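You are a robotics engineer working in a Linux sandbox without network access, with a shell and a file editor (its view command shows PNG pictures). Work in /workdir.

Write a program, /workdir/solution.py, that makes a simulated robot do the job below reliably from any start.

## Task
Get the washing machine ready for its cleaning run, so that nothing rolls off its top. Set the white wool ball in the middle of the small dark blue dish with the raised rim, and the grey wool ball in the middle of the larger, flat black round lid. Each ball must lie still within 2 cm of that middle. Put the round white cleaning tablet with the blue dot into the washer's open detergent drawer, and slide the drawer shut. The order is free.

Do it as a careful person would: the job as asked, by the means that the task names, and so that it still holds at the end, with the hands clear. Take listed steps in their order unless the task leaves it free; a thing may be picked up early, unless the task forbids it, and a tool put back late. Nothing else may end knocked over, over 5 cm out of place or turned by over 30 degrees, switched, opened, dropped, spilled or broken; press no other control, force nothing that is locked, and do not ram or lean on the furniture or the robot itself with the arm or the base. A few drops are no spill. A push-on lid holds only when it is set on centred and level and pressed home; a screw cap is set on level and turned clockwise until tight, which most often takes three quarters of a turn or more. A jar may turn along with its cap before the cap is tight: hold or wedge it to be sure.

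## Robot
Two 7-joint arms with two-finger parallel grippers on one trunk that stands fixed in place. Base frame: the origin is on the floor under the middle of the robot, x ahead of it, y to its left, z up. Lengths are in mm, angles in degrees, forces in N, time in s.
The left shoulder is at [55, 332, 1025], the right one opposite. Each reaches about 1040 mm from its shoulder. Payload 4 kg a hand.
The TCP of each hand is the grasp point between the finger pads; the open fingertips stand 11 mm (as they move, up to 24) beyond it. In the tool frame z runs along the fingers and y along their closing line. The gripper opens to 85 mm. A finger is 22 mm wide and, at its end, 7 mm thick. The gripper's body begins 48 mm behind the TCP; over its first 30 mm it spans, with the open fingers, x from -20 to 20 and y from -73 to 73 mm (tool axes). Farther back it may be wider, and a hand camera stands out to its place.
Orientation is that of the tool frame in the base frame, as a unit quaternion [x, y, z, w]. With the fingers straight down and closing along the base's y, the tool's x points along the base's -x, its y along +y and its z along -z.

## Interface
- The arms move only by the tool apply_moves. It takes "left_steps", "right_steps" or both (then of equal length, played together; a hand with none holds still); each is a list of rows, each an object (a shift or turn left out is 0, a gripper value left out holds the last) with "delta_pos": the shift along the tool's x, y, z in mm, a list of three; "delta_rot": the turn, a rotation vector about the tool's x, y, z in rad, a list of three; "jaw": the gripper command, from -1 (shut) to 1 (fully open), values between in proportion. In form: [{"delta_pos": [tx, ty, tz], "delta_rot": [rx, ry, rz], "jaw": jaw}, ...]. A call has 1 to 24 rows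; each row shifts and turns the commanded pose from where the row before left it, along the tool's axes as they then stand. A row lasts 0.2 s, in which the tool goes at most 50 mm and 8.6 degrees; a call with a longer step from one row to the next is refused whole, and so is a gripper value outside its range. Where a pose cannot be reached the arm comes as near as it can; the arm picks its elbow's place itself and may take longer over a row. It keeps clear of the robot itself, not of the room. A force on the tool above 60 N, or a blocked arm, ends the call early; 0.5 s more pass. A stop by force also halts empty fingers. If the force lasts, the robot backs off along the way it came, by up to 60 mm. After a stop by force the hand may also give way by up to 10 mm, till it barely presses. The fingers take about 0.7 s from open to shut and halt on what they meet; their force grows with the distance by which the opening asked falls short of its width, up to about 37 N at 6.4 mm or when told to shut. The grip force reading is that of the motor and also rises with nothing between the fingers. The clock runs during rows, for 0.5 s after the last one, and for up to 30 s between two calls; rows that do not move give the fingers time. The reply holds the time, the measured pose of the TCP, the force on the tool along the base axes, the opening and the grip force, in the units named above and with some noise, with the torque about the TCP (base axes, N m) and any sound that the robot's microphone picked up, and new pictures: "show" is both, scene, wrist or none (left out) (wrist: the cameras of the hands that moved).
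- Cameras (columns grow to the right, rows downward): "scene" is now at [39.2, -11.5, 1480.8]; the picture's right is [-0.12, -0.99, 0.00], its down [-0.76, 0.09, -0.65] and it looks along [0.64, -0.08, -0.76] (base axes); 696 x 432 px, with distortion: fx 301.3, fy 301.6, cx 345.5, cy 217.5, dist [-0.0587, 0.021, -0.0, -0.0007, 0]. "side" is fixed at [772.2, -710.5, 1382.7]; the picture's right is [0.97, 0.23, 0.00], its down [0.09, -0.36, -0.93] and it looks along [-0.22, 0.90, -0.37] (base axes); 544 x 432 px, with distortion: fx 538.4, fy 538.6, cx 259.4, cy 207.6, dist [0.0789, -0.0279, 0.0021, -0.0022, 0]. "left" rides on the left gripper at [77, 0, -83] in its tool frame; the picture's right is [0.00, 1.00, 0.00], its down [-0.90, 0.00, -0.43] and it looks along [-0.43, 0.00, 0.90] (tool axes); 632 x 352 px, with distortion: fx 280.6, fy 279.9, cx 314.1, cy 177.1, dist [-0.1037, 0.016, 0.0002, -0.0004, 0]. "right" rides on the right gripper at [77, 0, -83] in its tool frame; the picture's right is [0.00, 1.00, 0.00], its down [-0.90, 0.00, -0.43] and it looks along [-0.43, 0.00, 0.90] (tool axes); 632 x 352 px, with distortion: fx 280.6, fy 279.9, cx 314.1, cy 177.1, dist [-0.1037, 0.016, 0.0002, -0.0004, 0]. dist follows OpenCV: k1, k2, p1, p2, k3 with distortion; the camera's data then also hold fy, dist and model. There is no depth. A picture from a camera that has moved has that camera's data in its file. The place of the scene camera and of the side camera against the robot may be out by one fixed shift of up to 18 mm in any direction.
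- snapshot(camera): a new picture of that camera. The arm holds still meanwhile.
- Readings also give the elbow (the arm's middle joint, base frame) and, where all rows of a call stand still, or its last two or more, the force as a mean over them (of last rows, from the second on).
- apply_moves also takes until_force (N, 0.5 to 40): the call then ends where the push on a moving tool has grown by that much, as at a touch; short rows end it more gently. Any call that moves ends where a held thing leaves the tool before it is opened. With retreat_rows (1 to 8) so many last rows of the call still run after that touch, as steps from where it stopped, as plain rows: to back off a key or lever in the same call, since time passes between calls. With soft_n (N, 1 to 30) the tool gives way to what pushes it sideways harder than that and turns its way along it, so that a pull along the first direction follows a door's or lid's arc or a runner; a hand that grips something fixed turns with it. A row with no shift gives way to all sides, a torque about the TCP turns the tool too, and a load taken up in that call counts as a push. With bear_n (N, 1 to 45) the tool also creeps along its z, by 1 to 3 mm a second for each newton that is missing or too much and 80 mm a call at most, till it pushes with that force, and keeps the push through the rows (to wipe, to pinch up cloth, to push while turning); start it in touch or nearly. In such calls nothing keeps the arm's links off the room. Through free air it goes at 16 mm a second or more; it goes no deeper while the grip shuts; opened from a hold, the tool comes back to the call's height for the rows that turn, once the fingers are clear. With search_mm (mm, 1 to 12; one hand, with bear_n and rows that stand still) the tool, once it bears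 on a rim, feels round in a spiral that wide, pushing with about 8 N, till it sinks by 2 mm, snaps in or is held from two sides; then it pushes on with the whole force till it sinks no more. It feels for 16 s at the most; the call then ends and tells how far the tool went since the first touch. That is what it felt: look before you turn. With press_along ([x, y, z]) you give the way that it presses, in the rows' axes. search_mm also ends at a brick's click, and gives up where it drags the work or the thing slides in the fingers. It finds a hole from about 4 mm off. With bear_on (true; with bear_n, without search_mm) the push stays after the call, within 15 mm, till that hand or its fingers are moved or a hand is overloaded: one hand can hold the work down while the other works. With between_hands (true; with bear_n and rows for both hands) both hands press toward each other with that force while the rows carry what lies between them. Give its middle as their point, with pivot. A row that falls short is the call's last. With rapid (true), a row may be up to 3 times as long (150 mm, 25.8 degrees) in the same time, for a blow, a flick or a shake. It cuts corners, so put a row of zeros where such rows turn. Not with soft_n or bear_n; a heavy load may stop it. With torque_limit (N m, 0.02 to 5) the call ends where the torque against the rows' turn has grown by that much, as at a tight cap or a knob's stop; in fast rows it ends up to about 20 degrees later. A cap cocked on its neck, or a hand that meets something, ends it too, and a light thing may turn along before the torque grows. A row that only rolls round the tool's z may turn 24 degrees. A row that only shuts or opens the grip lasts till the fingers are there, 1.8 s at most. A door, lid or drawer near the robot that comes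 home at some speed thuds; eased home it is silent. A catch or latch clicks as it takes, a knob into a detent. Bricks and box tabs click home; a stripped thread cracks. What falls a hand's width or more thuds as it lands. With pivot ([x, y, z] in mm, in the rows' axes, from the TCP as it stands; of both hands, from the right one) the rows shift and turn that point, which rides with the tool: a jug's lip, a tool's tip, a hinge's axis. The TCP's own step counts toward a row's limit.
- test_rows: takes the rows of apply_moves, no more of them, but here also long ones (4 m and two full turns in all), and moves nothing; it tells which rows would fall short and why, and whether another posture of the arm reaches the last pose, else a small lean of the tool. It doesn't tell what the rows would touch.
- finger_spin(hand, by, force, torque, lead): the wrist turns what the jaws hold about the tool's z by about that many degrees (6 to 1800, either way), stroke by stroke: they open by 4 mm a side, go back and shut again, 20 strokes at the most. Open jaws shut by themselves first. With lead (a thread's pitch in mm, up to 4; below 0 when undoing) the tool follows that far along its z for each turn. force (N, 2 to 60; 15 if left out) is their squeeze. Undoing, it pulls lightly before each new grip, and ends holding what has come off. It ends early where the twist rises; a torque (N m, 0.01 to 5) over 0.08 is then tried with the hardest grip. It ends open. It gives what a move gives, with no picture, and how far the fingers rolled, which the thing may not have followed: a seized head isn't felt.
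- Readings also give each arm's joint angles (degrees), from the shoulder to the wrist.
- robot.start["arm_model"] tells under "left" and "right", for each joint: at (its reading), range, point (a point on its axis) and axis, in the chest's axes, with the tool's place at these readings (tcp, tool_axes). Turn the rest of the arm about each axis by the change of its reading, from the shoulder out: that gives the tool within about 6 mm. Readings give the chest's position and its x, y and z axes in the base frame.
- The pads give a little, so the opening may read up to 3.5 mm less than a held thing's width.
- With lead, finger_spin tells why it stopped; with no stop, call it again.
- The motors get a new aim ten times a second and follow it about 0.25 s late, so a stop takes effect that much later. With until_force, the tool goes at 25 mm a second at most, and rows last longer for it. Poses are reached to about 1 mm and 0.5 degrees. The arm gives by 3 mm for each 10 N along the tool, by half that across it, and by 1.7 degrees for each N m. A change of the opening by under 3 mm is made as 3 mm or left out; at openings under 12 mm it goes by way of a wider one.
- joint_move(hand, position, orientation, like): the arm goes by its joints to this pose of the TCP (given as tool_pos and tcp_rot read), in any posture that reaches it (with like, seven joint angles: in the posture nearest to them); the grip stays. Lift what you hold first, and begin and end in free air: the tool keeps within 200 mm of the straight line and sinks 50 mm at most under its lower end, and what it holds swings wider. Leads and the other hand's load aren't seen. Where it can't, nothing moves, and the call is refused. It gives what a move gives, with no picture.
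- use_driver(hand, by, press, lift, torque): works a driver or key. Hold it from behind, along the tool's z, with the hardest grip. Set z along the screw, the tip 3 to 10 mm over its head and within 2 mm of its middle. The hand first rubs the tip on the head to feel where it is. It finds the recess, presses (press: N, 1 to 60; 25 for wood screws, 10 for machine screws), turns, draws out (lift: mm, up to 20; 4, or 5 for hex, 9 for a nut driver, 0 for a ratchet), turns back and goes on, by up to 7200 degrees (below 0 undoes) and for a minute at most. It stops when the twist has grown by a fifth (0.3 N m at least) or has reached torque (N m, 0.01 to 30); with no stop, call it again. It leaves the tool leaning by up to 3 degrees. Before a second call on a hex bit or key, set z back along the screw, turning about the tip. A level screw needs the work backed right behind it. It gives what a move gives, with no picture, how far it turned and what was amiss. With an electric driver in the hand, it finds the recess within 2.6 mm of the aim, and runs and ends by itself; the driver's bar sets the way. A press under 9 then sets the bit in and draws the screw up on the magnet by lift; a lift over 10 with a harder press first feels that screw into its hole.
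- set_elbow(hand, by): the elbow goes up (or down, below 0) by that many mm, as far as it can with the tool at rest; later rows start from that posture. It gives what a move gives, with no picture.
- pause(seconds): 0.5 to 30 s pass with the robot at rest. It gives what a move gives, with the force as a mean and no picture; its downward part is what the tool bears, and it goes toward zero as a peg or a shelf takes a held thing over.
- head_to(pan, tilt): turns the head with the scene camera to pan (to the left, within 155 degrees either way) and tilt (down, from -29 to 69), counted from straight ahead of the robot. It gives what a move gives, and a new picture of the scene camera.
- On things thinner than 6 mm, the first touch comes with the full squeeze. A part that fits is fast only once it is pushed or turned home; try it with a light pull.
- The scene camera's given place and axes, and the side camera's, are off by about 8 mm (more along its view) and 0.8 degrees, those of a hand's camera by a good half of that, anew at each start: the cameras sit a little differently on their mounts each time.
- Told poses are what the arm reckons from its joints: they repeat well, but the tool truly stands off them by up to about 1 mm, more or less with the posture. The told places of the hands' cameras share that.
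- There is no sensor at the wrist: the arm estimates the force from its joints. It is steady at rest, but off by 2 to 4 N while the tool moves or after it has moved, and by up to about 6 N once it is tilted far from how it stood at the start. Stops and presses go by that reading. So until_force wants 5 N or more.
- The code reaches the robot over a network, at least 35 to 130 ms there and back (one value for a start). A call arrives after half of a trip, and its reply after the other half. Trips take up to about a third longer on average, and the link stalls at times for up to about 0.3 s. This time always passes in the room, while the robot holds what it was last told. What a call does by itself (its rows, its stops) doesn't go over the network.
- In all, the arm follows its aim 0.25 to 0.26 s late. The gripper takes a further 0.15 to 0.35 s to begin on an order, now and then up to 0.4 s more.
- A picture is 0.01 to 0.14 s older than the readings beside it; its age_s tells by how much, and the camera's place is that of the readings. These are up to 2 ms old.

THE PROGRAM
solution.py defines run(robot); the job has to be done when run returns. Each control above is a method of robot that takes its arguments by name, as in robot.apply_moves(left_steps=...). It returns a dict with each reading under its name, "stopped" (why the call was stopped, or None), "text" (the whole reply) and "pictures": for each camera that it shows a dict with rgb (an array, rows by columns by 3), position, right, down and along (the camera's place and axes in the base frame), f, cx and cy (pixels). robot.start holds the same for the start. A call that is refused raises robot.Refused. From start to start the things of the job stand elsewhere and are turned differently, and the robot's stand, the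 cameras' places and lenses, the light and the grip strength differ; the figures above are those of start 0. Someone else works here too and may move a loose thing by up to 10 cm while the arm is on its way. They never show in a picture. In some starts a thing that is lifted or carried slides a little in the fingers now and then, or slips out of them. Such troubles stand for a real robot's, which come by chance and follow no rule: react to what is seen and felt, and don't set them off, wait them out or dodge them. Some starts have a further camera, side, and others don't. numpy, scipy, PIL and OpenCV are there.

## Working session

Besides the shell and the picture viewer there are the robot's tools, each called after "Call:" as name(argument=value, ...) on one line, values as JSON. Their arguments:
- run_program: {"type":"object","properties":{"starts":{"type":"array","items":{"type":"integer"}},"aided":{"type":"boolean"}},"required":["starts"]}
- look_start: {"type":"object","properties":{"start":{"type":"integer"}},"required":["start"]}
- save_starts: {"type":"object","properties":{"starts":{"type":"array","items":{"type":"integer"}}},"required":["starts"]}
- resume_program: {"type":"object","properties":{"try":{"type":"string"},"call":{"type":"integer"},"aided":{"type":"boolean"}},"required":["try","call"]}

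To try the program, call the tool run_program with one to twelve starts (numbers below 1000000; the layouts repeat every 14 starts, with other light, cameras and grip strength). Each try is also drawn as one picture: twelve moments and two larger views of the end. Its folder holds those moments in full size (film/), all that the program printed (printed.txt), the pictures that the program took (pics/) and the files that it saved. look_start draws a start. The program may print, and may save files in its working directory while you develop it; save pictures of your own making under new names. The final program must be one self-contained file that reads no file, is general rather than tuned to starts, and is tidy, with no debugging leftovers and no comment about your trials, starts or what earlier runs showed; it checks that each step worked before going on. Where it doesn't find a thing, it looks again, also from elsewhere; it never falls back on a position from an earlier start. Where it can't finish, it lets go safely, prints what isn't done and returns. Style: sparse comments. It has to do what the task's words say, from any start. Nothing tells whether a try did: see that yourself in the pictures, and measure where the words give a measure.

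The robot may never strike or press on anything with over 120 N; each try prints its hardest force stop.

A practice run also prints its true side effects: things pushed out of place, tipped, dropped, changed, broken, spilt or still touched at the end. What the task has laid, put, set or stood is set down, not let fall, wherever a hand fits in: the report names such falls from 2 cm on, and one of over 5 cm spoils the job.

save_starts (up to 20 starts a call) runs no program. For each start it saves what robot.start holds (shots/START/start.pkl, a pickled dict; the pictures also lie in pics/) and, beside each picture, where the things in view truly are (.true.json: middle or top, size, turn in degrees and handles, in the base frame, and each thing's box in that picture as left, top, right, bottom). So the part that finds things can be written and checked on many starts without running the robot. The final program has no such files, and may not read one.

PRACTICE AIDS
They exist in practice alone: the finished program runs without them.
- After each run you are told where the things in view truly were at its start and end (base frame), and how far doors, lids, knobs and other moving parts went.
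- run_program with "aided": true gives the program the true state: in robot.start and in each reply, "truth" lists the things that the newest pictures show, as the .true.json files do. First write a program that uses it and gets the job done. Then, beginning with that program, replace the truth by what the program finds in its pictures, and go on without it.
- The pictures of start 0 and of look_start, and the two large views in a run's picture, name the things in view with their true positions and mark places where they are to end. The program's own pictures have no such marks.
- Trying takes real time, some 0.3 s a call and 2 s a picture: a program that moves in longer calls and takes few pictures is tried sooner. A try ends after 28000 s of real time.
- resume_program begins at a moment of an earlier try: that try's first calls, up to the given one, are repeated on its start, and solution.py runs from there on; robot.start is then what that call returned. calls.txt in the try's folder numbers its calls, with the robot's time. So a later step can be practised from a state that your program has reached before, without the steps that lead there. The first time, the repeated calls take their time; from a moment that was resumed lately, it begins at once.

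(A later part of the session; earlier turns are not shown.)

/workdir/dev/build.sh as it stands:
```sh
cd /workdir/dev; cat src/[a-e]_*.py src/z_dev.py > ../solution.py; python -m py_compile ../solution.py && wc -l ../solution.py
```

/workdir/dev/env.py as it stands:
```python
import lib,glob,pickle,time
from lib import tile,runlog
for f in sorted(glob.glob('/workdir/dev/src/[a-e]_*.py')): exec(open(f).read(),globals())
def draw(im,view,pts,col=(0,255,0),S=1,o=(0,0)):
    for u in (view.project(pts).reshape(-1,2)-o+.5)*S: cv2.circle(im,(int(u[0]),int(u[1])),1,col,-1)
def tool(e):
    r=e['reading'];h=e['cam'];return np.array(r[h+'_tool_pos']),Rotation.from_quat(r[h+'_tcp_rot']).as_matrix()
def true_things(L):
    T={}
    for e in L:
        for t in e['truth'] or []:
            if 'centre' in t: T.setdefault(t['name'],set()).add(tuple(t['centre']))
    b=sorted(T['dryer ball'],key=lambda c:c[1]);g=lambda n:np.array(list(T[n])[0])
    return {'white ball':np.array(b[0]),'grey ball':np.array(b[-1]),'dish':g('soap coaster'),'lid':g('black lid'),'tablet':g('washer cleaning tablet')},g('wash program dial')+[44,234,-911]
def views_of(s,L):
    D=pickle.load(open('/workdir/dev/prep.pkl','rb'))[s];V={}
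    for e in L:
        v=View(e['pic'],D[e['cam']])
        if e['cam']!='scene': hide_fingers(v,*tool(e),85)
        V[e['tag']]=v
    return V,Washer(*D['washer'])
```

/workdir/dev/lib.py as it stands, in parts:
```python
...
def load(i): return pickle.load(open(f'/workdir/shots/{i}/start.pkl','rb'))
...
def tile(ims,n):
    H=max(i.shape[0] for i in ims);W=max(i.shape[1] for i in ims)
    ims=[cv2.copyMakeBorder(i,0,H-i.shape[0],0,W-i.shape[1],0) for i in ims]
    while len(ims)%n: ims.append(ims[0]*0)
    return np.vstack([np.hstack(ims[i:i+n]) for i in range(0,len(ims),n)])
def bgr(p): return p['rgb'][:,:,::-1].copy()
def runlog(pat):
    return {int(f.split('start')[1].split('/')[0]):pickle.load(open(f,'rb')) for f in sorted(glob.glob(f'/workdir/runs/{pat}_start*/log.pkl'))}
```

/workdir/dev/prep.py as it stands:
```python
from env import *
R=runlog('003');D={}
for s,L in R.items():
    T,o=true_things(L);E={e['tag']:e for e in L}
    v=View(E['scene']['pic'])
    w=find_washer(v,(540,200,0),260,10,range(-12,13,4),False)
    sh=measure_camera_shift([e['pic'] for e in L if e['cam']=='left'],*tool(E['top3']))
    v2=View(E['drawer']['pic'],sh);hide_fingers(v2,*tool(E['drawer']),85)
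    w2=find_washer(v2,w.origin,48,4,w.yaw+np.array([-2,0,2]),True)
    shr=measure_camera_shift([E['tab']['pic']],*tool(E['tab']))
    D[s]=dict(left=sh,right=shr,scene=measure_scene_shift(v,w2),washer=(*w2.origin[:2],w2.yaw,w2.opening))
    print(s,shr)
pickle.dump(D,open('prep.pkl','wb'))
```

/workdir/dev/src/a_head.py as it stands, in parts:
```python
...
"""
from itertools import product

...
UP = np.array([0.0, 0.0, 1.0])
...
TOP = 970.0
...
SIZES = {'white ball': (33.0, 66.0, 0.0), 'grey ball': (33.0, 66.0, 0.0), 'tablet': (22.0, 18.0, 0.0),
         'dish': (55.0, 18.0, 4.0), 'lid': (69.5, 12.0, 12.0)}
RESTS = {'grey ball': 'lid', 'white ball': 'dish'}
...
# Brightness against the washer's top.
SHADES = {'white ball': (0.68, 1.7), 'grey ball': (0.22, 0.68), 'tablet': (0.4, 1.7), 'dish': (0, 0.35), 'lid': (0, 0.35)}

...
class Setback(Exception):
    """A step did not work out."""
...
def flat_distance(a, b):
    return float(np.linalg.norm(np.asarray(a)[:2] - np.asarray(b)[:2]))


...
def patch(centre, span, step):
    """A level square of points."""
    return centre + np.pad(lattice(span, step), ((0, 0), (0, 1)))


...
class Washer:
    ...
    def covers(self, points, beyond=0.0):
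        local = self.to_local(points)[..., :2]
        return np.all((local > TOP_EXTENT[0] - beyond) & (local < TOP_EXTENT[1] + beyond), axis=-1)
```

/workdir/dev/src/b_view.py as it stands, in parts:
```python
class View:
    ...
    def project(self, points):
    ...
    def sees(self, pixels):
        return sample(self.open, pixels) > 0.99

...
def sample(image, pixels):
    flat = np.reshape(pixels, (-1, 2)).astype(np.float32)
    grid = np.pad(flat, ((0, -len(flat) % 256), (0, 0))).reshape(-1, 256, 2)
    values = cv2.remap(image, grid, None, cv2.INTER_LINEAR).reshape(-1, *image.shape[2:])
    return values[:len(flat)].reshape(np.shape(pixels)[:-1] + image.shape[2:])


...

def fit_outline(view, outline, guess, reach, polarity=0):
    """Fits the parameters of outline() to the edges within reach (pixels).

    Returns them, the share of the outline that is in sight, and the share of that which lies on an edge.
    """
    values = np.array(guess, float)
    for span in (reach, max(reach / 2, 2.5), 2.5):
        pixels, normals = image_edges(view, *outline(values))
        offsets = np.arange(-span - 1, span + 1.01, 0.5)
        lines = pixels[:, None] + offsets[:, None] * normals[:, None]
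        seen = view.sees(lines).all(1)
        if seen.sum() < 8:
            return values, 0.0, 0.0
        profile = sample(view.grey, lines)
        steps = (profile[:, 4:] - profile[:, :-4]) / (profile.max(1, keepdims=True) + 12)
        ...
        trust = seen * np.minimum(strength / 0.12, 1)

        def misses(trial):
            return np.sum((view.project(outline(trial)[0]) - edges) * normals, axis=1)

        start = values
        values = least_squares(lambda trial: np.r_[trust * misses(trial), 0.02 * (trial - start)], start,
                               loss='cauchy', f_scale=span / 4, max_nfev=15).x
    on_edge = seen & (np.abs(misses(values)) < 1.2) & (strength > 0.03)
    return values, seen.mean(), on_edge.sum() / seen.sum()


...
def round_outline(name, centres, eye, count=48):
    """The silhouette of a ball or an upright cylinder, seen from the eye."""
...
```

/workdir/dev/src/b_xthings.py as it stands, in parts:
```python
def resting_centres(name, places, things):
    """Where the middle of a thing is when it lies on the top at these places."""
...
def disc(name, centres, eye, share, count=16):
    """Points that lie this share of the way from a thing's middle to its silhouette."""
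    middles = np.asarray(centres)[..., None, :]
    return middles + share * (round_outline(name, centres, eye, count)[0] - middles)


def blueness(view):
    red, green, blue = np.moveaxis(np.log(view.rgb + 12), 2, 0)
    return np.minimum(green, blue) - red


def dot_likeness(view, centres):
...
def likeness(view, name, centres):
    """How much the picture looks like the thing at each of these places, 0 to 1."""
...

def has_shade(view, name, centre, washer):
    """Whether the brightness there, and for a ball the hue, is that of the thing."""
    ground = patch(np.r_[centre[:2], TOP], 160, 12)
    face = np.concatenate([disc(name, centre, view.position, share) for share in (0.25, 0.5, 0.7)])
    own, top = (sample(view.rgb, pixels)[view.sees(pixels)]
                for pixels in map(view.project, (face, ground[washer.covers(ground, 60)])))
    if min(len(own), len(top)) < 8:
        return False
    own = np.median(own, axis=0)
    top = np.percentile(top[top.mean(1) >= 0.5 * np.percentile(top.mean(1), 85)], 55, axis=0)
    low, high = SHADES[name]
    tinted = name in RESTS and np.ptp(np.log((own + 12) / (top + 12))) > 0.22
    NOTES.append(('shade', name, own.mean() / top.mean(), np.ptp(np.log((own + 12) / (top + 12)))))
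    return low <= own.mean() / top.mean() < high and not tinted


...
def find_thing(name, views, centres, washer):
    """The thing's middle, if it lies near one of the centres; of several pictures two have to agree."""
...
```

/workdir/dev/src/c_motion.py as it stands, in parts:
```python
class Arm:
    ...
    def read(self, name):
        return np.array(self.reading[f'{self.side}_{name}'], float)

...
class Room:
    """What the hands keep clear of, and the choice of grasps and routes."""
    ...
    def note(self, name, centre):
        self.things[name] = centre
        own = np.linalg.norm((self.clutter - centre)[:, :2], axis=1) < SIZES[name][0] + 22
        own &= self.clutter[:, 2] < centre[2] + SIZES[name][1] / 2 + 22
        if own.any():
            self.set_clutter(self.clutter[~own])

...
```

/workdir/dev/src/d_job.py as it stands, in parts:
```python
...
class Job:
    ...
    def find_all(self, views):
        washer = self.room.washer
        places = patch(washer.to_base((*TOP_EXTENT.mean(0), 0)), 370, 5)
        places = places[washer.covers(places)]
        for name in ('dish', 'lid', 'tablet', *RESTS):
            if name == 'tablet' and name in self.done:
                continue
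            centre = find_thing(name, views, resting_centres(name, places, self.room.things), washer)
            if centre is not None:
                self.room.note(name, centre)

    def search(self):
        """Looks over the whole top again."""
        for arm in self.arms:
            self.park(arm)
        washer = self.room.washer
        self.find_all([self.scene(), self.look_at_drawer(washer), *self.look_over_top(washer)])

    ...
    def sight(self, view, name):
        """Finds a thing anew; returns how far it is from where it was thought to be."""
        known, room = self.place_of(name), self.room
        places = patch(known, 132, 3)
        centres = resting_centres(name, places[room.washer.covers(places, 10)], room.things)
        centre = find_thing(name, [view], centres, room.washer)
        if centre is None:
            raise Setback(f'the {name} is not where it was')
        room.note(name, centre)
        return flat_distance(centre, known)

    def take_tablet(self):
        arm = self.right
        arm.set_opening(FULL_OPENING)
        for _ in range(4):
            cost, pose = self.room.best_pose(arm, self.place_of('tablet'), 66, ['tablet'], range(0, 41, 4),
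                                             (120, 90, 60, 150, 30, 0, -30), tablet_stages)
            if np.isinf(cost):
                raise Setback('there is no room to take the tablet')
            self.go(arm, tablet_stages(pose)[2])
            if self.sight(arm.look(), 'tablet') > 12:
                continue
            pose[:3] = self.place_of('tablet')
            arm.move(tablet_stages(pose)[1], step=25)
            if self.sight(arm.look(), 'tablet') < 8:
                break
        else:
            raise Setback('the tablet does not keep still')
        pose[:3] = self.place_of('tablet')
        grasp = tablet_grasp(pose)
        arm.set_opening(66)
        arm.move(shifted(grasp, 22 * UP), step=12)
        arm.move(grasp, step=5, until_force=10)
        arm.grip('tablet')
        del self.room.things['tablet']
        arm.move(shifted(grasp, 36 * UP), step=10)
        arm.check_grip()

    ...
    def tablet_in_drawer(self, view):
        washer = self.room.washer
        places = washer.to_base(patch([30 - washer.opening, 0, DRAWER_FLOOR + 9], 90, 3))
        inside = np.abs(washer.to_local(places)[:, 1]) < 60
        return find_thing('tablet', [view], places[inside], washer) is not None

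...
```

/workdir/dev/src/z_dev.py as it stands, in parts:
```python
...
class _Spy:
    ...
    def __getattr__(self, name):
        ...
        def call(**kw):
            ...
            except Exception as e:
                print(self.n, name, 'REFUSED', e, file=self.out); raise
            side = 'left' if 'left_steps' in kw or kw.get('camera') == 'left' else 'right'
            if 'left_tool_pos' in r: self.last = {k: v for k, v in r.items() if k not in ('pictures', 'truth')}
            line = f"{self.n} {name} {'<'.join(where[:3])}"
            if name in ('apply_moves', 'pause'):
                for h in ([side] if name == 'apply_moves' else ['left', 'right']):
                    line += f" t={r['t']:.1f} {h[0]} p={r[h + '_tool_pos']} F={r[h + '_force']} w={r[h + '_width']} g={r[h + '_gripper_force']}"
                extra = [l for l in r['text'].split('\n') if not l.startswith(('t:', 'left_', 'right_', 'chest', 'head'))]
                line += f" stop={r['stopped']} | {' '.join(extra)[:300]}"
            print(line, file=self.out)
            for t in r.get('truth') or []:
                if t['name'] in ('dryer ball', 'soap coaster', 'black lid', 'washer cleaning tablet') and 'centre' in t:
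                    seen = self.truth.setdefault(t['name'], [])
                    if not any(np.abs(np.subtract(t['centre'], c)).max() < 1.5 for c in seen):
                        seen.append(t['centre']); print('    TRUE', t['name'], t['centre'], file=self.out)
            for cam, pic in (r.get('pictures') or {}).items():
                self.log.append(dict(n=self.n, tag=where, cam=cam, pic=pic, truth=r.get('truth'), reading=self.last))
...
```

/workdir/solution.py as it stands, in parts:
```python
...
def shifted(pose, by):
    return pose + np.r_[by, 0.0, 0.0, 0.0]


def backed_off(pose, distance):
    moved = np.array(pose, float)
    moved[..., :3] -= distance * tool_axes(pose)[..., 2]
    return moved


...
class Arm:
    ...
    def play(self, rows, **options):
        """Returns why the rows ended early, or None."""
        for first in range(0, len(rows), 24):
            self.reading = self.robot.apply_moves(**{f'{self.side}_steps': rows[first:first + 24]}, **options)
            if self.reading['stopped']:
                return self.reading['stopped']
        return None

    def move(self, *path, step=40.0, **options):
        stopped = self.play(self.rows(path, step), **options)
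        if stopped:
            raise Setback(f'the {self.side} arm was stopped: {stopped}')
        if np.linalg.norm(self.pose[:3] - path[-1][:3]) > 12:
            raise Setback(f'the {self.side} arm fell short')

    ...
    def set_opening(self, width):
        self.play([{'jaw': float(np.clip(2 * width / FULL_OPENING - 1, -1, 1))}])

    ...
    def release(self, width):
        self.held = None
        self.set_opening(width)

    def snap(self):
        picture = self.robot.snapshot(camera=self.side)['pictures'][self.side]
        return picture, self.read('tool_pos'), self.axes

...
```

View /workdir/dev/m0.png

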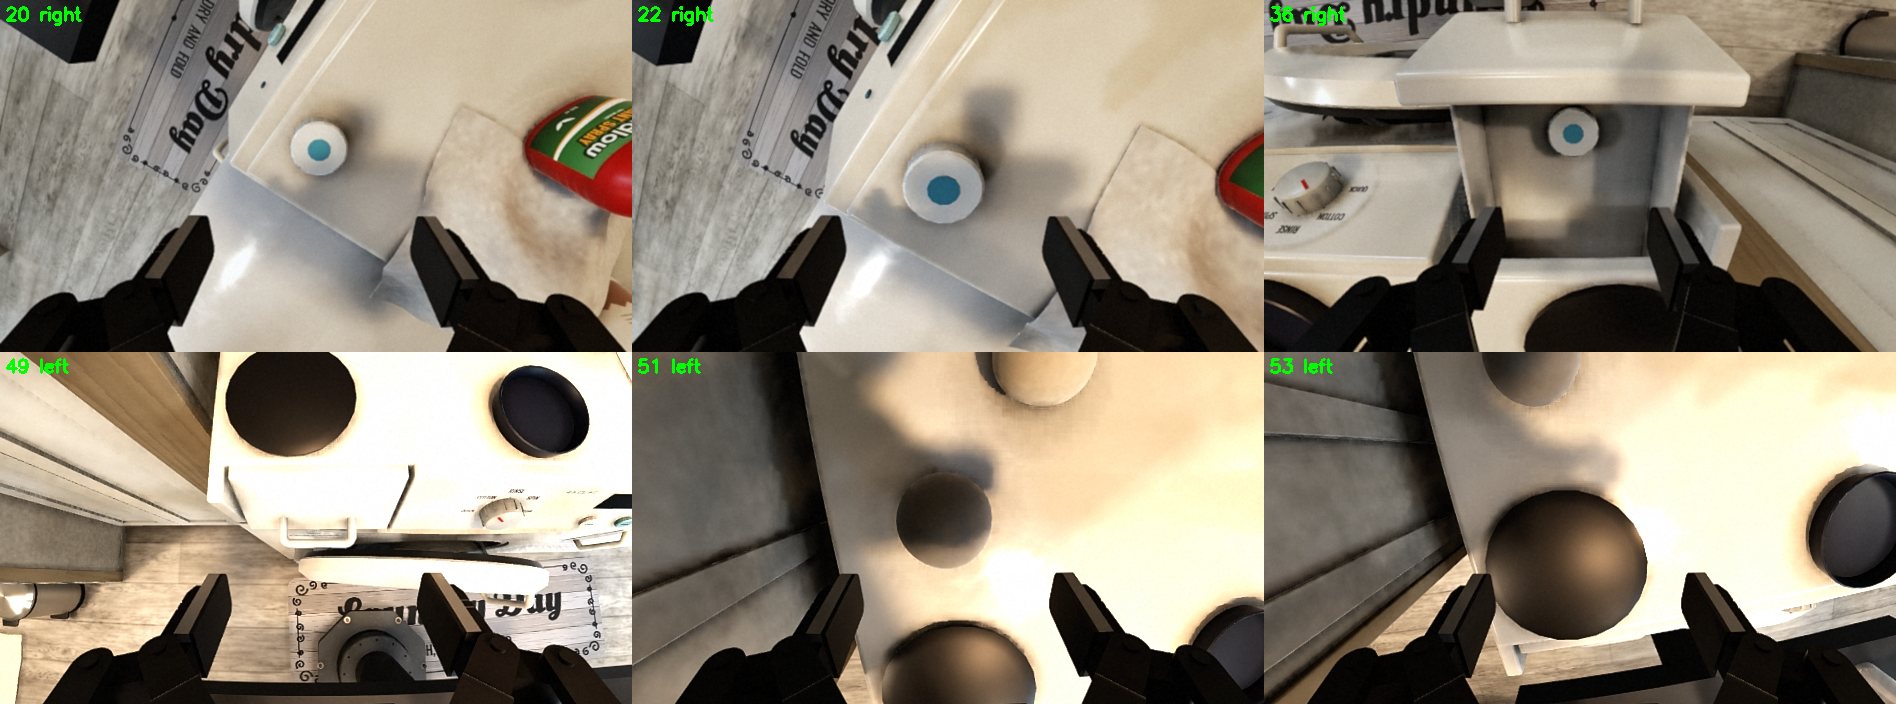

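```bash
cd /workdir/dev; python - <<'EOF'
p='src/b_view.py';s=open(p).read()
s=s.replace("    on_edge = seen & (np.abs(misses(values)) < 1.2) & (strength > 0.03)\n",
"""    crisp = strength > 0.02 + 1.5 * np.minimum(steps[:, 0], steps[:, -1])
    on_edge = seen & crisp & (np.abs(misses(values)) < slop)
""").replace("def fit_outline(view, outline, guess, reach, polarity=0):","def fit_outline(view, outline, guess, reach, polarity=0, slop=1.2):")
s=s.replace("for span in (reach, max(reach / 2, 2.5), 2.5):","for span in (reach, max(reach / 2, 3.0), 3.0):")
open(p,'w').write(s)
p='src/b_xthings.py';s=open(p).read()
a=s.index("def has_shade")
s=s[:a]+'''def colour_ratio(view, name, centre, washer):
    """The thing's red, green and blue against those of the washer's top around it; None if too little shows."""
    ground = patch(np.r_[centre[:2], TOP], 160, 12)
    face = np.concatenate([disc(name, centre, view.position, share) for share in (0.25, 0.5, 0.7)])
    own, top = (sample(view.rgb, pixels)[view.sees(pixels)] + 6
                for pixels in map(view.project, (face, ground[washer.covers(ground, 60)])))
    if min(len(own), len(top)) < 8:
        return None
    bright = top.mean(1) >= 0.5 * np.percentile(top.mean(1), 85)
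    return np.median(own, axis=0) / np.median(top[bright], axis=0)


def pinpoint(view, name, centre, leeway):
    """The thing's middle as one picture has it, within the leeway of a place; None if it is not there."""
    near = patch(centre, leeway, 2.0)
    centre = near[likeness(view, name, near).argmax()]
    if name == 'tablet':
        if dot_likeness(view, centre[None])[0] < 0.4:
            return None
        points = patch(centre, 13, 1.0)
        blue = sample(blueness(view), view.project(points + 9 * UP))
        return points[blue > (np.median(blue) + blue.max()) / 2].mean(0)
    scale = view.scale(centre)
    place, seen, support = fit_outline(view, lambda xy: round_outline(name, np.r_[xy, centre[2]], view.position),
                                       centre[:2], max(3, 4 * scale), slop=max(1.2, 1.3 * scale))
    NOTES.append(('fit', name, place, seen, support))
    return np.r_[place, centre[2]] if seen > 0.33 and support > 0.5 else None


def find_things(name, views, centres, washer, expected=None):
    """Yields the middle and the brightness of each such thing near the centres, the likeliest first."""
    witnesses = min(len(views), 2 if name in RESTS else 1)
    scores = np.sort([likeness(view, name, centres) for view in views], axis=0)[1 - 2 * witnesses:].mean(0)
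    if expected is not None:
        scores *= np.where(np.linalg.norm(centres - expected, axis=1) < 15, 1.25, 1.0)
    low, high = SHADES[name]
    for _ in range(7):
        best = centres[scores.argmax()]
        if scores.max() < 0.3:
            return
        NOTES.append(('try', name, best, scores.max()))
        sightings = []
        for view in views:
            centre = pinpoint(view, name, best, 6 if len(views) == 1 else 14)
            colour = None if centre is None else colour_ratio(view, name, centre, washer)
            if colour is not None: NOTES.append(('shade', name, colour.mean(), colour.max() / colour.min()))
            if colour is not None and low < colour.mean() < high and (name not in RESTS or colour.max() < 1.45 * colour.min()):
                sightings.append((centre, view.scale(centre) ** 2, colour.mean()))
        spent = 0.7
        if len(sightings) >= witnesses:
            places, weights, shades = zip(*sightings)
            best, spent = np.average(places, axis=0, weights=weights), 1.7
            yield best, np.median(shades)
        scores[np.linalg.norm(centres - best, axis=1) < spent * SIZES[name][0]] = 0


NOTES = []


'''
open(p,'w').write(s)
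p='src/a_head.py';s=open(p).read()
s=s.replace("SHADES = {'white ball': (0.68, 1.7), 'grey ball': (0.22, 0.68), 'tablet': (0.4, 1.7), 'dish': (0, 0.35), 'lid': (0, 0.35)}",
"SHADES = {'white ball': (0.25, 2.5), 'grey ball': (0.1, 1.2), 'tablet': (0.25, 2.5), 'dish': (0, 0.5), 'lid': (0, 0.5)}\nWHITE_FROM = 0.7")
s=s.replace("from itertools import product","from itertools import islice, product")
open(p,'w').write(s)
p='src/d_job.py';s=open(p).read()
a=s.index("        for name in ('dish', 'lid', 'tablet', *RESTS):");b=s.index("    def search")
s=s[:a]+'''
        def found(name, count):
            centres = resting_centres(name, places, self.room.things)
            return list(islice(find_things(name, views, centres, washer), count))

        for name in ('dish', 'lid', 'tablet'):
            for centre, _ in found(name, name not in self.done):
                self.room.note(name, centre)
        balls = found('white ball', 2)
        shades = [shade for _, shade in balls]
        divide = np.mean(shades) if len(balls) == 2 and max(shades) > 1.25 * min(shades) else WHITE_FROM
        for centre, shade in balls[::-1]:
            self.room.note('white ball' if shade > divide else 'grey ball', centre)

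'''+s[b:]
a=s.index("        centres = resting_centres(name, places[room.washer");b=s.index("    def take_tablet")
s=s[:a]+'''        free = room.washer.covers(places, 10)
        for other, centre in room.things.items():
            if other != name and (other in RESTS) == (name in RESTS) and 'tablet' not in (name, other):
                free &= np.linalg.norm((places - centre)[:, :2], axis=1) > 1.5 * SIZES[other][0]
        centres = resting_centres(name, places[free], room.things)
        for centre, _ in find_things(name, [view], centres, room.washer, known):
            room.note(name, centre)
            return flat_distance(centre, known)
        raise Setback(f'the {name} is not where it was')

'''+s[b:]
s=s.replace("return find_thing('tablet', [view], places[inside], washer) is not None","return any(find_things('tablet', [view], places[inside], washer))")
open(p,'w').write(s)
p='src/z_dev.py';s=open(p).read()
s=s.replace("extra = [l for l in r['text'].split('\\n') if not l.startswith(('t:', 'left_', 'right_', 'chest', 'head'))]","extra = [l for l in r['text'].split('\\n') if not l.startswith(('t:', 'left_', 'right_', 'chest', 'head', 'left joints', 'right joints', 'stopped'))]")
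s=s.replace("stop={r['stopped']}","stop={r['stopped'] and r['stopped'][:110]}")
open(p,'w').write(s)
EOF
cat > t13.py <<'EOF'
from env import *
R=runlog('003')
for s,L in R.items():
    T,o=true_things(L);V,w=views_of(s,L);t=time.time()
    j=Job.__new__(Job);j.room=Room(w);j.done=set();NOTES.clear()
    j.find_all(list(V.values()))
    print(s,{n:(c-T[n])[:2].round().tolist() for n,c in j.room.things.items()},sum(x[0]=='try' for x in NOTES),round(time.time()-t,1))
EOF
python prep.py >/dev/null; python t13.py; sh build.sh
```

```text
14 {'dish': [3.0, -1.0], 'lid': [2.0, -1.0], 'tablet': [-0.0, -1.0], 'grey ball': [2.0, -0.0], 'white ball': [5.0, -0.0]} 5 2.6
15 {'dish': [-1.0, -1.0], 'lid': [-2.0, -1.0], 'tablet': [1.0, 0.0], 'white ball': [-4.0, 0.0], 'grey ball': [-4.0, -4.0]} 5 2.5
16 {'dish': [-0.0, 1.0], 'lid': [-2.0, 1.0], 'tablet': [-0.0, -1.0], 'white ball': [-9.0, 3.0], 'grey ball': [-4.0, 1.0]} 5 2.6
17 {'dish': [2.0, 0.0], 'lid': [1.0, -0.0], 'tablet': [1.0, -1.0], 'grey ball': [2.0, -1.0], 'white ball': [1.0, -1.0]} 5 2.6
18 {'dish': [-1.0, -4.0], 'lid': [-2.0, -3.0], 'tablet': [-2.0, -0.0], 'white ball': [-3.0, -1.0], 'grey ball': [-2.0, -2.0]} 5 2.6
19 {'dish': [-2.0, 1.0], 'lid': [-2.0, -1.0], 'tablet': [0.0, -0.0], 'grey ball': [2.0, 1.0], 'white ball': [-4.0, -1.0]} 5 2.6
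20 {'dish': [5.0, -0.0], 'lid': [3.0, -1.0], 'tablet': [-0.0, 0.0], 'grey ball': [6.0, 1.0], 'white ball': [8.0, 1.0]} 5 2.7
21 {'dish': [-3.0, -0.0], 'lid': [-5.0, -0.0], 'tablet': [-2.0, 0.0], 'white ball': [-6.0, 1.0], 'grey ball': [-6.0, -2.0]} 5 2.7
22 {'dish': [5.0, -0.0], 'lid': [2.0, -1.0], 'tablet': [-1.0, 0.0], 'grey ball': [6.0, -5.0], 'white ball': [5.0, -1.0]} 5 2.7
23 {'dish': [4.0, -1.0], 'lid': [2.0, 0.0], 'tablet': [-1.0, 0.0], 'white ball': [5.0, 2.0], 'grey ball': [3.0, 1.0]} 5 2.6
24 {'dish': [2.0, 1.0], 'lid': [1.0, 1.0], 'tablet': [0.0, 1.0], 'white ball': [3.0, 3.0], 'grey ball': [1.0, 2.0]} 5 2.5
25 {'dish': [6.0, 2.0], 'lid': [2.0, 3.0], 'tablet': [-1.0, 1.0], 'grey ball': [2.0, 3.0]} 10 3.1
1076 ../solution.py
```

Call:
run_program(starts=[0], aided=true)

```text
start 0: the program ran to its end; ended at 115 s after 55 calls; force stops 0; side effects: dryer ball is still touched; picture: runs/005_start0/film.png
truly, at the start (base frame, mm): dryer ball middle [829.0, 166.0, 1003.0], turned 116.0 degrees; soap coaster middle [548.0, -26.0, 979.0], turned 173.0 degrees; dryer ball middle [729.0, 246.0, 1003.0], turned -171.0 degrees; black lid middle [562.0, 257.0, 976.0], turned 132.0 degrees; washer cleaning tablet middle [523.0, -276.0, 979.0], turned -6.0 degrees; detergent drawer top [470.0, 227.0, 868.0], turned 0.0 degrees; detergent drawer middle [395.0, 227.0, 894.0], slid to 125.0 (shut 0.0, open 170.0); wash program dial middle [441.0, -7.0, 911.0], turned to 50.0 degrees (shut 0.0, open 200.0); washer power button middle [439.0, -167.0, 881.0], slid to -0.0 (shut 0.0, open 4.0); stain spray trigger middle [701.0, -100.0, 1150.0], turned to -0.0 degrees (shut 0.0, open 20.0); stain spray middle [690.0, -130.0, 1083.0],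 turned -110.0 degrees; washer start button middle [439.0, -232.0, 881.0], slid to -0.0 (shut 0.0, open 4.0)
truly, at the end (base frame, mm): dryer ball middle [829.0, 166.0, 1003.0], turned 116.0 degrees; soap coaster middle [548.0, -26.0, 979.0], turned 173.0 degrees; dryer ball middle [730.0, 247.0, 1000.0], turned -171.0 degrees; black lid middle [562.0, 257.0, 976.0], turned 132.0 degrees; washer cleaning tablet middle [532.0, 229.0, 876.0], turned 48.0 degrees; detergent drawer middle [520.0, 227.0, 894.0], slid to 0.0 (shut 0.0, open 170.0); washer hot valve middle [990.0, 333.0, 1141.0], turned to 90.0 degrees (shut 0.0, open 90.0); stain spray trigger middle [701.0, -100.0, 1150.0], turned to -0.0 degrees (shut 0.0, open 20.0); scent bead bottle middle [1080.0, 100.0, 1105.0], turned 0.0 degrees; stain spray middle [690.0, -130.0, 1083.0], turned -110.0 degrees; washer cold valve middle [1090.0, 333.0, 1141.0], turned to 90.0 degrees (shut 0.0, open 90.0); wash program dial middle [441.0, -7.0, 911.0], turned to 50.0 degrees (shut 0.0, open 200.0)
truly, parts that move: detergent drawer slides from 0 (shut) to 170 (open) mm: 125 at the start, -0 to 125 on the way, 0 at the end; wash program dial turns from 0 (shut) to 200 (open) degrees: 50 at the start, 50 to 50 on the way, 50 at the end; washer power button slides from 0 (shut) to 4 (open) mm: -0 at the start, -0 to -0 on the way, -0 at the end; stain spray trigger turns from 0 (shut) to 20 (open) degrees: -0 at the start, -0 to -0 on the way, -0 at the end; washer start button slides from 0 (shut) to 4 (open) mm: -0 at the start, -0 to -0 on the way, -0 at the end; washer door turns from 0 (shut) to 125 (open) degrees: 4.5 at the start, 4.5 to 4.5 on the way, 4.5 at the end; washer hot valve turns from 0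 (shut) to 90 (open) degrees: 90 at the start, 90 to 90 on the way, 90 at the end; washer cold valve turns from 0 (shut) to 90 (open) degrees: 90 at the start, 90 to 90 on the way, 90 at the end
ution.py", line 1070, in run
    _run(spy)
    ~~~~^^^^^
  File "solution.py", line 1017, in run
    job.seat_ball(name)
    ~~~~~~~~~~~~~^^^^^^
  File "solution.py", line 999, in seat_ball
    arm = next((arm for arm in self.arms if arm.held == name), None) or self.take_ball(name)
                                                                        ~~~~~~~~~~~~~~^^^^^^
  File "solution.py", line 969, in take_ball
    arm.grip(name)
    ~~~~~~~~^^^^^^
  File "solution.py", line 591, in grip
    self.check_grip()
    ~~~~~~~~~~~~~~~^^
  File "solution.py", line 596, in check_grip
    raise Setback(f'the {name} is not in the fingers')
<run_path>.Setback: the grey ball is not in the fingers
```

```bash
cd /workdir; tail -22 runs/005_start0/trace.txt | cut -c1-250; cd dev; cat > t17.py <<'EOF'
from env import *
R=runlog('003');s=25;L=R[s]
T,o=true_things(L);V,w=views_of(s,L)
j=Job.__new__(Job);j.room=Room(w);j.done=set();NOTES.clear()
j.find_all(list(V.values()));print(T['white ball'])
for n in NOTES:
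    if 'ball' in n[1]: print(*[np.round(x,2) if not isinstance(x,str) else x for x in n])
EOF
python t17.py | head -40
```

```text
43 apply_moves feel:577<shut_drawer:923 t=90.8 r p=[394.8, 226.5, 876.8] F=[-17.1, -5.3, 2.2] w=0.0 g=26.4 stop=None | 
    TRUE washer cleaning tablet [532.0, 229.0, 876.0]
44 apply_moves shut_drawer:927 t=93.5 r p=[374.2, 227.2, 1031.9] F=[1.3, 1.2, -0.5] w=0.0 g=29.5 stop=None | 
45 apply_moves set_opening:586<shut_drawer:928 t=95.3 r p=[374.2, 226.7, 1031.9] F=[1.0, -1.1, 0.0] w=85.0 g=0.1 stop=None | 
46 apply_moves park:766<shut_drawer:929 t=100.9 r p=[335.9, -385.5, 1199.5] F=[0.7, -0.1, 0.1] w=85.0 g=0.1 stop=None | 
47 apply_moves park:766<shut_drawer:929 t=102.6 r p=[328.3, -500.4, 1230.7] F=[1.4, 1.4, 0.6] w=85.0 g=0.0 stop=None | 
48 apply_moves look_at_drawer:783<shut_drawer:930 t=105.6 l p=[356.2, 228.1, 1129.2] F=[1.6, 0.3, 0.1] w=85.3 g=0.1 stop=None | 
49 snapshot snap:603<look:619<look_at_drawer:784
       opening -5.8 0.38
50 apply_moves go:770<take_ball:958<seat_ball:999 t=109.5 l p=[705.6, 248.3, 1090.2] F=[0.8, 0.3, 0.1] w=85.3 g=0.0 stop=None | 
51 snapshot snap:603<look:619<take_ball:959
       try grey ball [ 731.91  247.57 1003.  ] 1.15
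       fit grey ball [729.35 246.87] 1.0 0.71
       shade grey ball 0.22 1.06
52 apply_moves take_ball:962<seat_ball:999 t=111.2 l p=[717.3, 248.7, 1046.2] F=[0.6, 0.4, 1.3] w=85.3 g=0.0 stop=None | 
53 snapshot snap:603<look:619<take_ball:963
       try grey ball [ 735.35  246.87 1003.  ] 1.07
       fit grey ball [729.77 246.69] 1.0 0.92
       shade grey ball 0.18 1.03
54 apply_moves take_ball:968<seat_ball:999 t=113.1 l p=[730.0, 246.6, 1003.6] F=[0.6, 0.5, 1.1] w=85.3 g=0.1 stop=None | 
55 apply_moves set_opening:586<grip:589<take_ball:969 t=115.1 l p=[729.9, 246.7, 1003.3] F=[0.8, 0.5, 0.9] w=54.7 g=2.5 stop=None | 
    TRUE dryer ball [730.0, 247.0, 1000.0]
[ 974.  -77. 1003.]
try white ball [ 760.79  192.98 1003.  ] 0.77
fit white ball [761.55 189.44] 1.0 0.67
shade white ball 0.52 1.02
fit white ball [746.79 178.98] 0.0 0.0
fit white ball [760.26 190.17] 0.77 0.92
shade white ball 0.54 1.07
fit white ball [756.62 182.1 ] 1.0 0.44
fit white ball [760.87 189.48] 0.35 1.0
shade white ball 0.5 1.14
fit white ball [760.28 189.09] 0.62 0.83
shade white ball 0.57 1.03
fit white ball [746.79 178.98] 0.0 0.0
try white ball [ 780.79  -82.02 1007.  ] 0.64
fit white ball [761.48 -95.28] 1.0 0.75
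shade white ball 0.07 1.54
fit white ball [766.79 -96.02] 0.0 0.0
fit white ball [772.52 -73.75] 1.0 0.5
fit white ball [772.6  -81.02] 1.0 0.46
fit white ball [776.7 -79.9] 1.0 0.44
fit white ball [773.68 -80.52] 1.0 0.48
fit white ball [781.8  -79.88] 0.4 0.63
shade white ball 0.08 1.74
try white ball [ 965.79  -77.02 1003.  ] 0.62
fit white ball [960.26 -74.35] 1.0 0.67
shade white ball 0.81 1.09
fit white ball [951.79 -91.02] 0.0 0.0
fit white ball [968.56 -70.37] 1.0 0.33
fit white ball [967.24 -73.23] 1.0 0.5
fit white ball [967.76 -83.94] 1.0 0.29
fit white ball [965.98 -74.34] 1.0 0.46
fit white ball [951.79 -91.02] 0.0 0.0
try white ball [ 705.79 -217.02 1003.  ] 0.51
fit white ball [ 715.71 -206.32] 1.0 0.44
fit white ball [ 691.79 -231.02] 0.0 0.0
fit white ball [ 699.07 -212.67] 1.0 0.4
fit white ball [ 708.05 -220.01] 1.0 0.33
fit white ball [ 713.88 -222.12] 0.77 0.46
fit white ball [ 706.07 -212.54] 1.0 0.54
shade white ball 0.37 6.64
```

```bash
cd /workdir/dev; cat > t18.py <<'EOF'
from env import *
R=runlog('003');ims=[]
for s in (25,16,21,19):
    L=R[s];T,o=true_things(L);V,w=views_of(s,L);E={e['tag']:e for e in L}
    for k in ('scene','top0','top1','top2','top3'):
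        v=V[k];c=T['white ball'];u=v.project(c).astype(int);S=5;o=u-32
        im=cv2.resize(np.pad(lib.bgr(E[k]['pic']),((40,40),(40,40),(0,0)))[o[1]+40:o[1]+104,o[0]+40:o[0]+104],None,fx=S,fy=S,interpolation=cv2.INTER_CUBIC)
        draw(im,v,round_outline('white ball',c,v.position,24)[0],(0,255,0),S,o)
        ims.append(im)
cv2.imwrite('m0.png',tile(ims,5))
EOF
python t18.py
```

```text
(no output)
```

View /workdir/dev/m0.png

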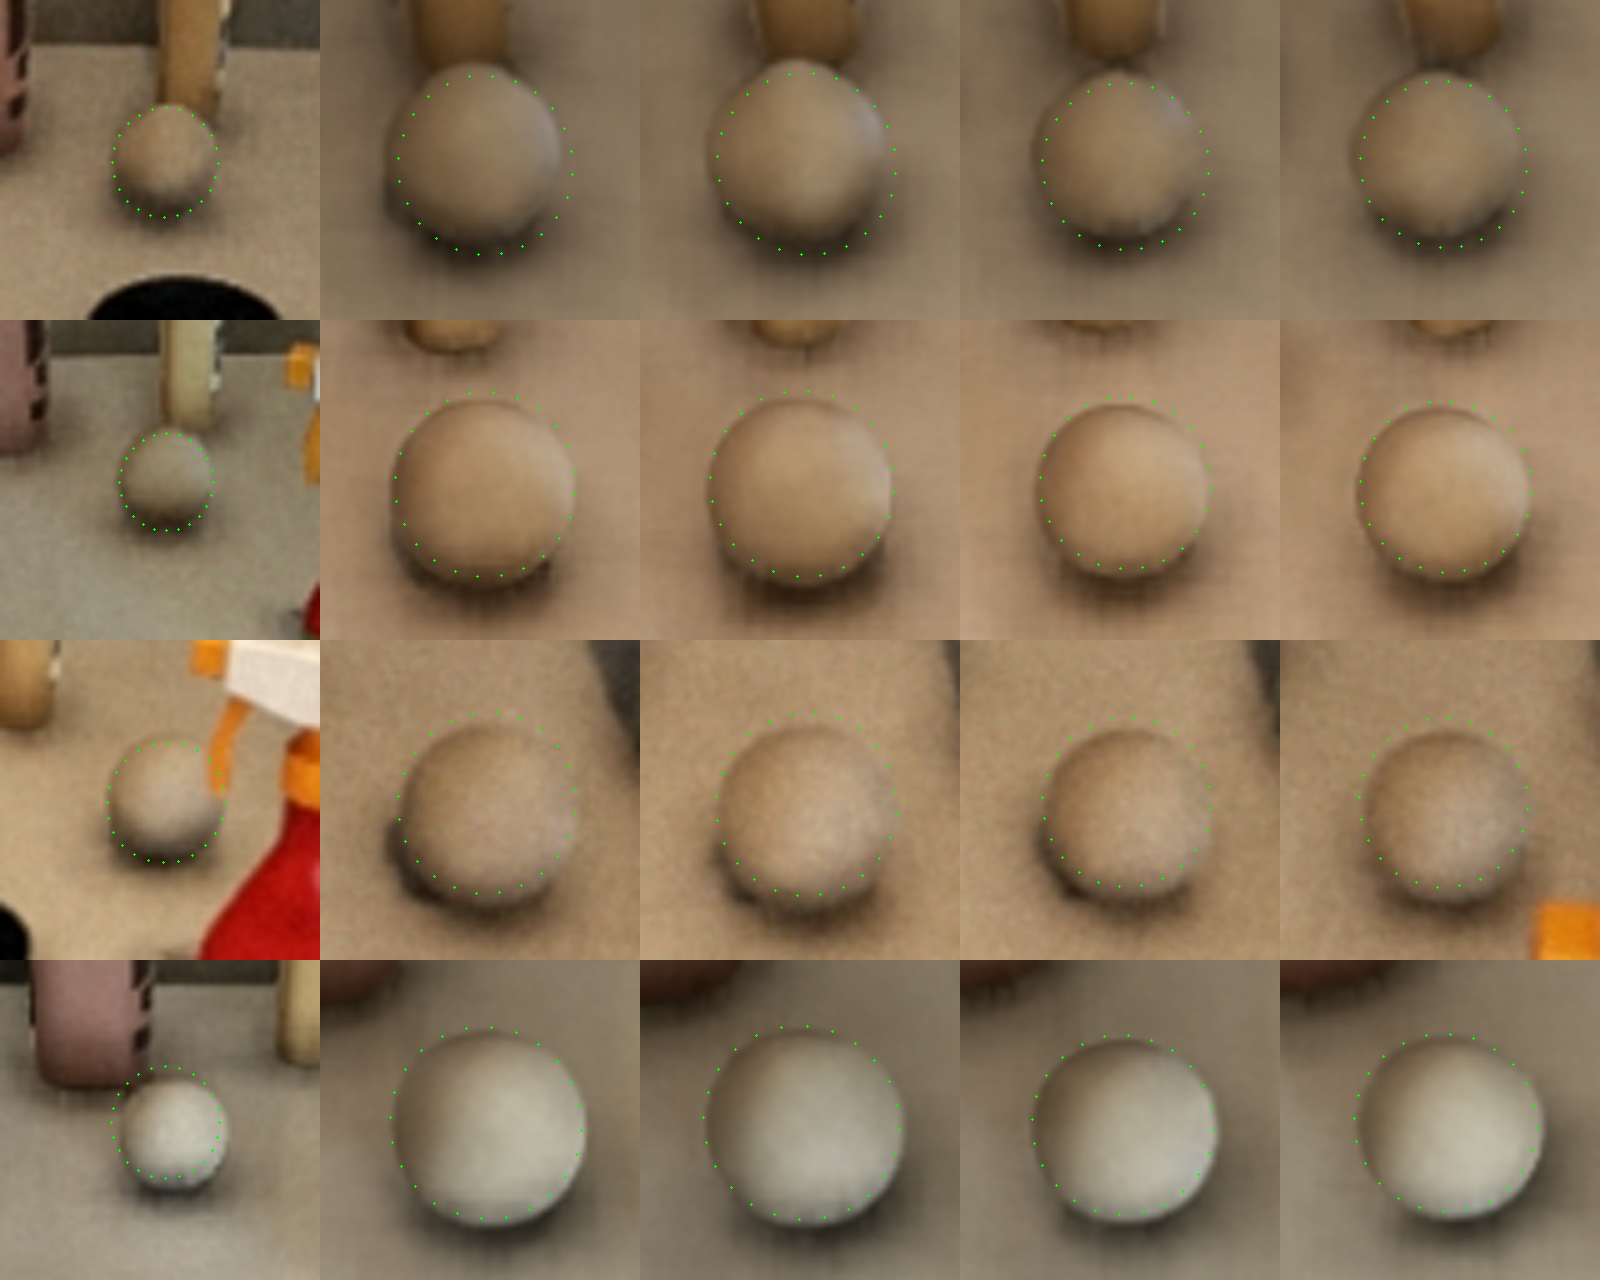

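```bash
cd /workdir/dev; cat > x1.py <<'EOF'
def run(robot):
    a = Arm(robot, 'left')
    def rep(tag):
        r = a.reading
        b = [t['centre'] for t in (r.get('truth') or []) if t['name'] == 'dryer ball' and t['centre'][1] > 200]
        print(tag, 'p', r['left_tool_pos'], 'F', r['left_force'], 'w', r['left_width'], 'g', r['left_gripper_force'], b, r['stopped'])
    for w in (60, 54, 48, 42, 34, 20, 0, 42):
        a.set_opening(w); a.play([{}, {}]); rep(w)
        if w in (48, 0): a.snap()
    p = a.pose
    a.move(shifted(p, 28 * UP), step=8); rep('lift'); a.snap()
    for dz in (6, 3, 0, -3, -6, -9):
        a.move(shifted(p, dz * UP), step=5); a.play([{}, {}, {}]); rep(dz)
    a.move(shifted(p, -1 * UP), step=5)
    a.release(85); rep('open')
    a.move(backed_off(p, 90), step=12); rep('back')
    a.play([{}] * 10); rep('wait'); a.snap()
EOF
cat src/[a-e]_*.py x1.py > ../solution.py
```

```text
(no output)
```

Call:
resume_program(try="005_start0", call=54, aided=true)

```text
start 0: the program crashed; ended at 157 s after 35 calls; force stops 0; side effects: none; picture: runs/006_start0/film.png
truly, at the start (base frame, mm): dryer ball middle [829.0, 166.0, 1003.0], turned 116.0 degrees; soap coaster middle [548.0, -26.0, 979.0], turned 173.0 degrees; dryer ball middle [729.0, 246.0, 1003.0], turned -171.0 degrees; black lid middle [562.0, 257.0, 976.0], turned 132.0 degrees; washer cleaning tablet middle [523.0, -276.0, 979.0], turned -6.0 degrees; detergent drawer top [470.0, 227.0, 868.0], turned 0.0 degrees; detergent drawer middle [395.0, 227.0, 894.0], slid to 125.0 (shut 0.0, open 170.0); wash program dial middle [441.0, -7.0, 911.0], turned to 50.0 degrees (shut 0.0, open 200.0); washer power button middle [439.0, -167.0, 881.0],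 slid to -0.0 (shut 0.0, open 4.0); stain spray trigger middle [701.0, -100.0, 1150.0], turned to -0.0 degrees (shut 0.0, open 20.0); stain spray middle [690.0, -130.0, 1083.0], turned -110.0 degrees; washer start button middle [439.0, -232.0, 881.0], slid to -0.0 (shut 0.0, open 4.0)
truly, at the end (base frame, mm): dryer ball middle [829.0, 166.0, 1003.0], turned 116.0 degrees; soap coaster middle [548.0, -26.0, 979.0], turned 173.0 degrees; dryer ball middle [732.0, 246.0, 1003.0], turned -170.0 degrees; black lid middle [562.0, 257.0, 976.0], turned 132.0 degrees; washer cleaning tablet middle [532.0, 229.0, 876.0], turned 48.0 degrees; detergent drawer middle [520.0, 227.0, 894.0], slid to 0.0 (shut 0.0, open 170.0); washer hot valve middle [990.0, 333.0, 1141.0], turned to 90.0 degrees (shut 0.0, open 90.0); stain spray trigger middle [701.0, -100.0, 1150.0], turned to -0.0 degrees (shut 0.0, open 20.0); stain spray middle [690.0, -130.0, 1083.0], turned -110.0 degrees; washer cold valve middle [1090.0, 333.0, 1141.0], turned to 90.0 degrees (shut 0.0, open 90.0); scent bead bottle middle [1080.0, 100.0, 1105.0], turned 0.0 degrees; wash program dial middle [441.0, -7.0, 911.0], turned to 50.0 degrees (shut 0.0, open 200.0)
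truly, parts that move: detergent drawer slides from 0 (shut) to 170 (open) mm: 125 at the start, -0 to 125 on the way, 0 at the end; wash program dial turns from 0 (shut) to 200 (open) degrees: 50 at the start, 50 to 50 on the way, 50 at the end; washer power button slides from 0 (shut) to 4 (open) mm: -0 at the start, -0 to -0 on the way, -0 at the end; stain spray trigger turns from 0 (shut) to 20 (open) degrees: -0 at the start, -0 to -0 on the way, -0 at the end; washer start button slides from 0 (shut) to 4 (open) mm: -0 at the start, -0 to -0 on the way, -0 at the end; washer door turns from 0 (shut) to 125 (open) degrees: 4.5 at the start, 4.5 to 4.5 on the way, 4.5 at the end; washer hot valve turns from 0 (shut) to 90 (open) degrees: 90 at the start, 90 to 90 on the way, 90 at the end; washer cold valve turns from 0 (shut) to 90 (open) degrees: 90 at the start, 90 to 90 on the way, 90 at the end
60 p [729.9, 246.4, 1004.1] F [0.7, 1.0, 1.1] w 61.9 g 6.2 [[730.0, 246.0, 1001.0]] stopped in row 2 (left hand): the held thing left the tool; the commanded pose is now the measured one
54 p [730.0, 246.5, 1003.5] F [0.7, 0.9, 1.1] w 54.4 g 2.7 [[730.0, 246.0, 999.0]] None
48 p [730.0, 246.4, 1003.6] F [0.9, 1.1, 0.9] w 50.0 g 5.3 [[730.0, 246.0, 995.0]] None
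42 p [730.1, 246.3, 1004.1] F [0.8, 1.3, 0.9] w 44.6 g 9.4 [[731.0, 246.0, 995.0]] None
34 p [730.1, 246.3, 1003.9] F [0.8, 1.4, 0.9] w 39.6 g 22.9 [[731.0, 246.0, 994.0]] None
20 p [730.2, 246.3, 1003.7] F [0.8, 1.5, 0.8] w 38.5 g 29.9 [[731.0, 246.0, 993.0]] None
0 p [730.2, 246.3, 1003.7] F [0.9, 1.5, 0.9] w 38.5 g 30.7 [[731.0, 246.0, 993.0]] None
42 p [730.2, 246.4, 1004.1] F [1.0, 0.9, -0.1] w 45.4 g 9.6 [[731.0, 246.0, 993.0]] None
lift p [730.0, 245.4, 1031.1] F [0.6, 0.1, 0.8] w 45.4 g 9.8 [[730.0, 245.0, 1020.0]] None
6 p [729.5, 246.3, 1010.7] F [0.7, 0.3, 0.7] w 45.4 g 10.2 [[730.0, 246.0, 1000.0]] None
3 p [731.0, 246.3, 1006.8] F [1.7, 0.0, 0.7] w 45.4 g 9.5 [[731.0, 246.0, 996.0]] None
0 p [729.7, 246.5, 1004.1] F [1.4, 0.4, 0.5] w 45.4 g 9.9 [[730.0, 246.0, 993.0]] None
-3 p [729.9, 246.5, 1003.6] F [1.0, 0.3, 4.1] w 45.4 g 10.1 [[730.0, 246.0, 993.0]] None
-6 p [730.0, 246.5, 1003.6] F [-0.1, 0.3, 10.1] w 45.4 g 10.4 [[731.0, 246.0, 993.0]] None
-9 p [731.8, 246.2, 1003.1] F [0.4, -0.1, 18.0] w 45.7 g 12.1 [[732.0, 246.0, 993.0]] None
open p [731.2, 246.2, 1002.5] F [0.8, 0.7, -0.4] w 85.3 g 0.0 [[732.0, 246.0, 1003.0]] None
Traceback (most recent call last):
  File "solution.py", line 1035, in run
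    a.move(backed_off(p, 90), step=12); rep('back')
    ~~~~~~^^^^^^^^^^^^^^^^^^^^^^^^^^^^
  File "solution.py", line 573, in move
    raise Setback(f'the {self.side} arm fell short')
<run_path>.Setback: the left arm fell short
```

```bash
cd /workdir; ls runs/006_start0 runs/006_start0/pics; tail -12 runs/006_start0/calls.txt | cut -c1-400; python - <<'EOF'
import pickle
L=pickle.load(open('/workdir/runs/005_start0/log.pkl','rb'))
for e in L:
    if e['n']==36: print(e['reading']['text'])
EOF
grep -n "stopped in" runs/004_start0/trace.txt | cut -c1-700
```

```text
runs/006_start0:
calls.txt
film
film.png
pics
printed.txt
solution.py

runs/006_start0/pics:
078_left.json
078_left.png
089_left.json
089_left.png
094_left.json
094_left.png
78 143.0 s apply_moves
79 143.8 s apply_moves
80 145.0 s apply_moves
81 145.9 s apply_moves
82 147.1 s apply_moves
83 148.2 s apply_moves
84 149.4 s apply_moves
85 150.5 s apply_moves
86 151.8 s apply_moves
87 152.6 s apply_moves
88 155.0 s apply_moves
89 157.2 s apply_moves
t: 72.0
left_tool_pos: [319.6, 499.3, 1229.8]
left_tcp_rot: [0.961, 0.215, 0.169, -0.036]
left_force: [0.8, -0.4, 0.4]
left_moment: [0.14, 0.04, -0.02]
left_width: 85.3
left_gripper_force: 0.0
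left_joint angles: [-108.1, 36.0, -136.5, 86.2, 41.8, 103.8, -40.3]
left_elbow: [-31.2, 557.0, 1367.9]
right_tool_pos: [407.3, 226.7, 1027.2]
right_tcp_rot: [-0.008, 1.0, 0.013, 0.006]
right_force: [2.2, -0.9, -0.9]
right_moment: [0.12, 0.37, -0.19]
right_width: 64.1
right_gripper_force: 0.2
right_joint angles: [56.9, 53.9, -4.8, 24.5, 3.8, 100.0, 122.0]
right_elbow: [249.9, -48.0, 1273.0]
right joints allow a turn about the tool's z of: [310.0, -50.0]
chest position: [-0.0, 0.0, 1024.8]
chest axes: [[1.0, 0.0, 0.0], [0.0, 1.0, 0.0], [0.0, 0.0, 1.0]]
head pan, tilt: [-0.1, 45.1]
106:33 apply_moves feel:572<load_tablet:878 t=67.1 r p=[406.8, 227.6, 892.7] F=[1.0, -2.4, -0.5] w=43.2 g=36.0 stop=stopped in row 8 (right hand): the force on the tool changed by as much as was asked; the commanded pose now lies on the row's line, as far along as the tool got | right joints allow a turn about the tool's z of: [320.0, -60.0] stopped in row 8 (right hand): the force on the tool changed by as much as was asked; the commanded pose now lies on the row's line, as far along as the tool got
```

```bash
cd /workdir; python - <<'EOF'
import cv2,numpy as np
ims=[cv2.imread(f'runs/006_start0/pics/{n}_left.png') for n in ('078','089','094')]
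cv2.imwrite('dev/m0.png',np.hstack(ims))
EOF
```

```text
(no output)
```

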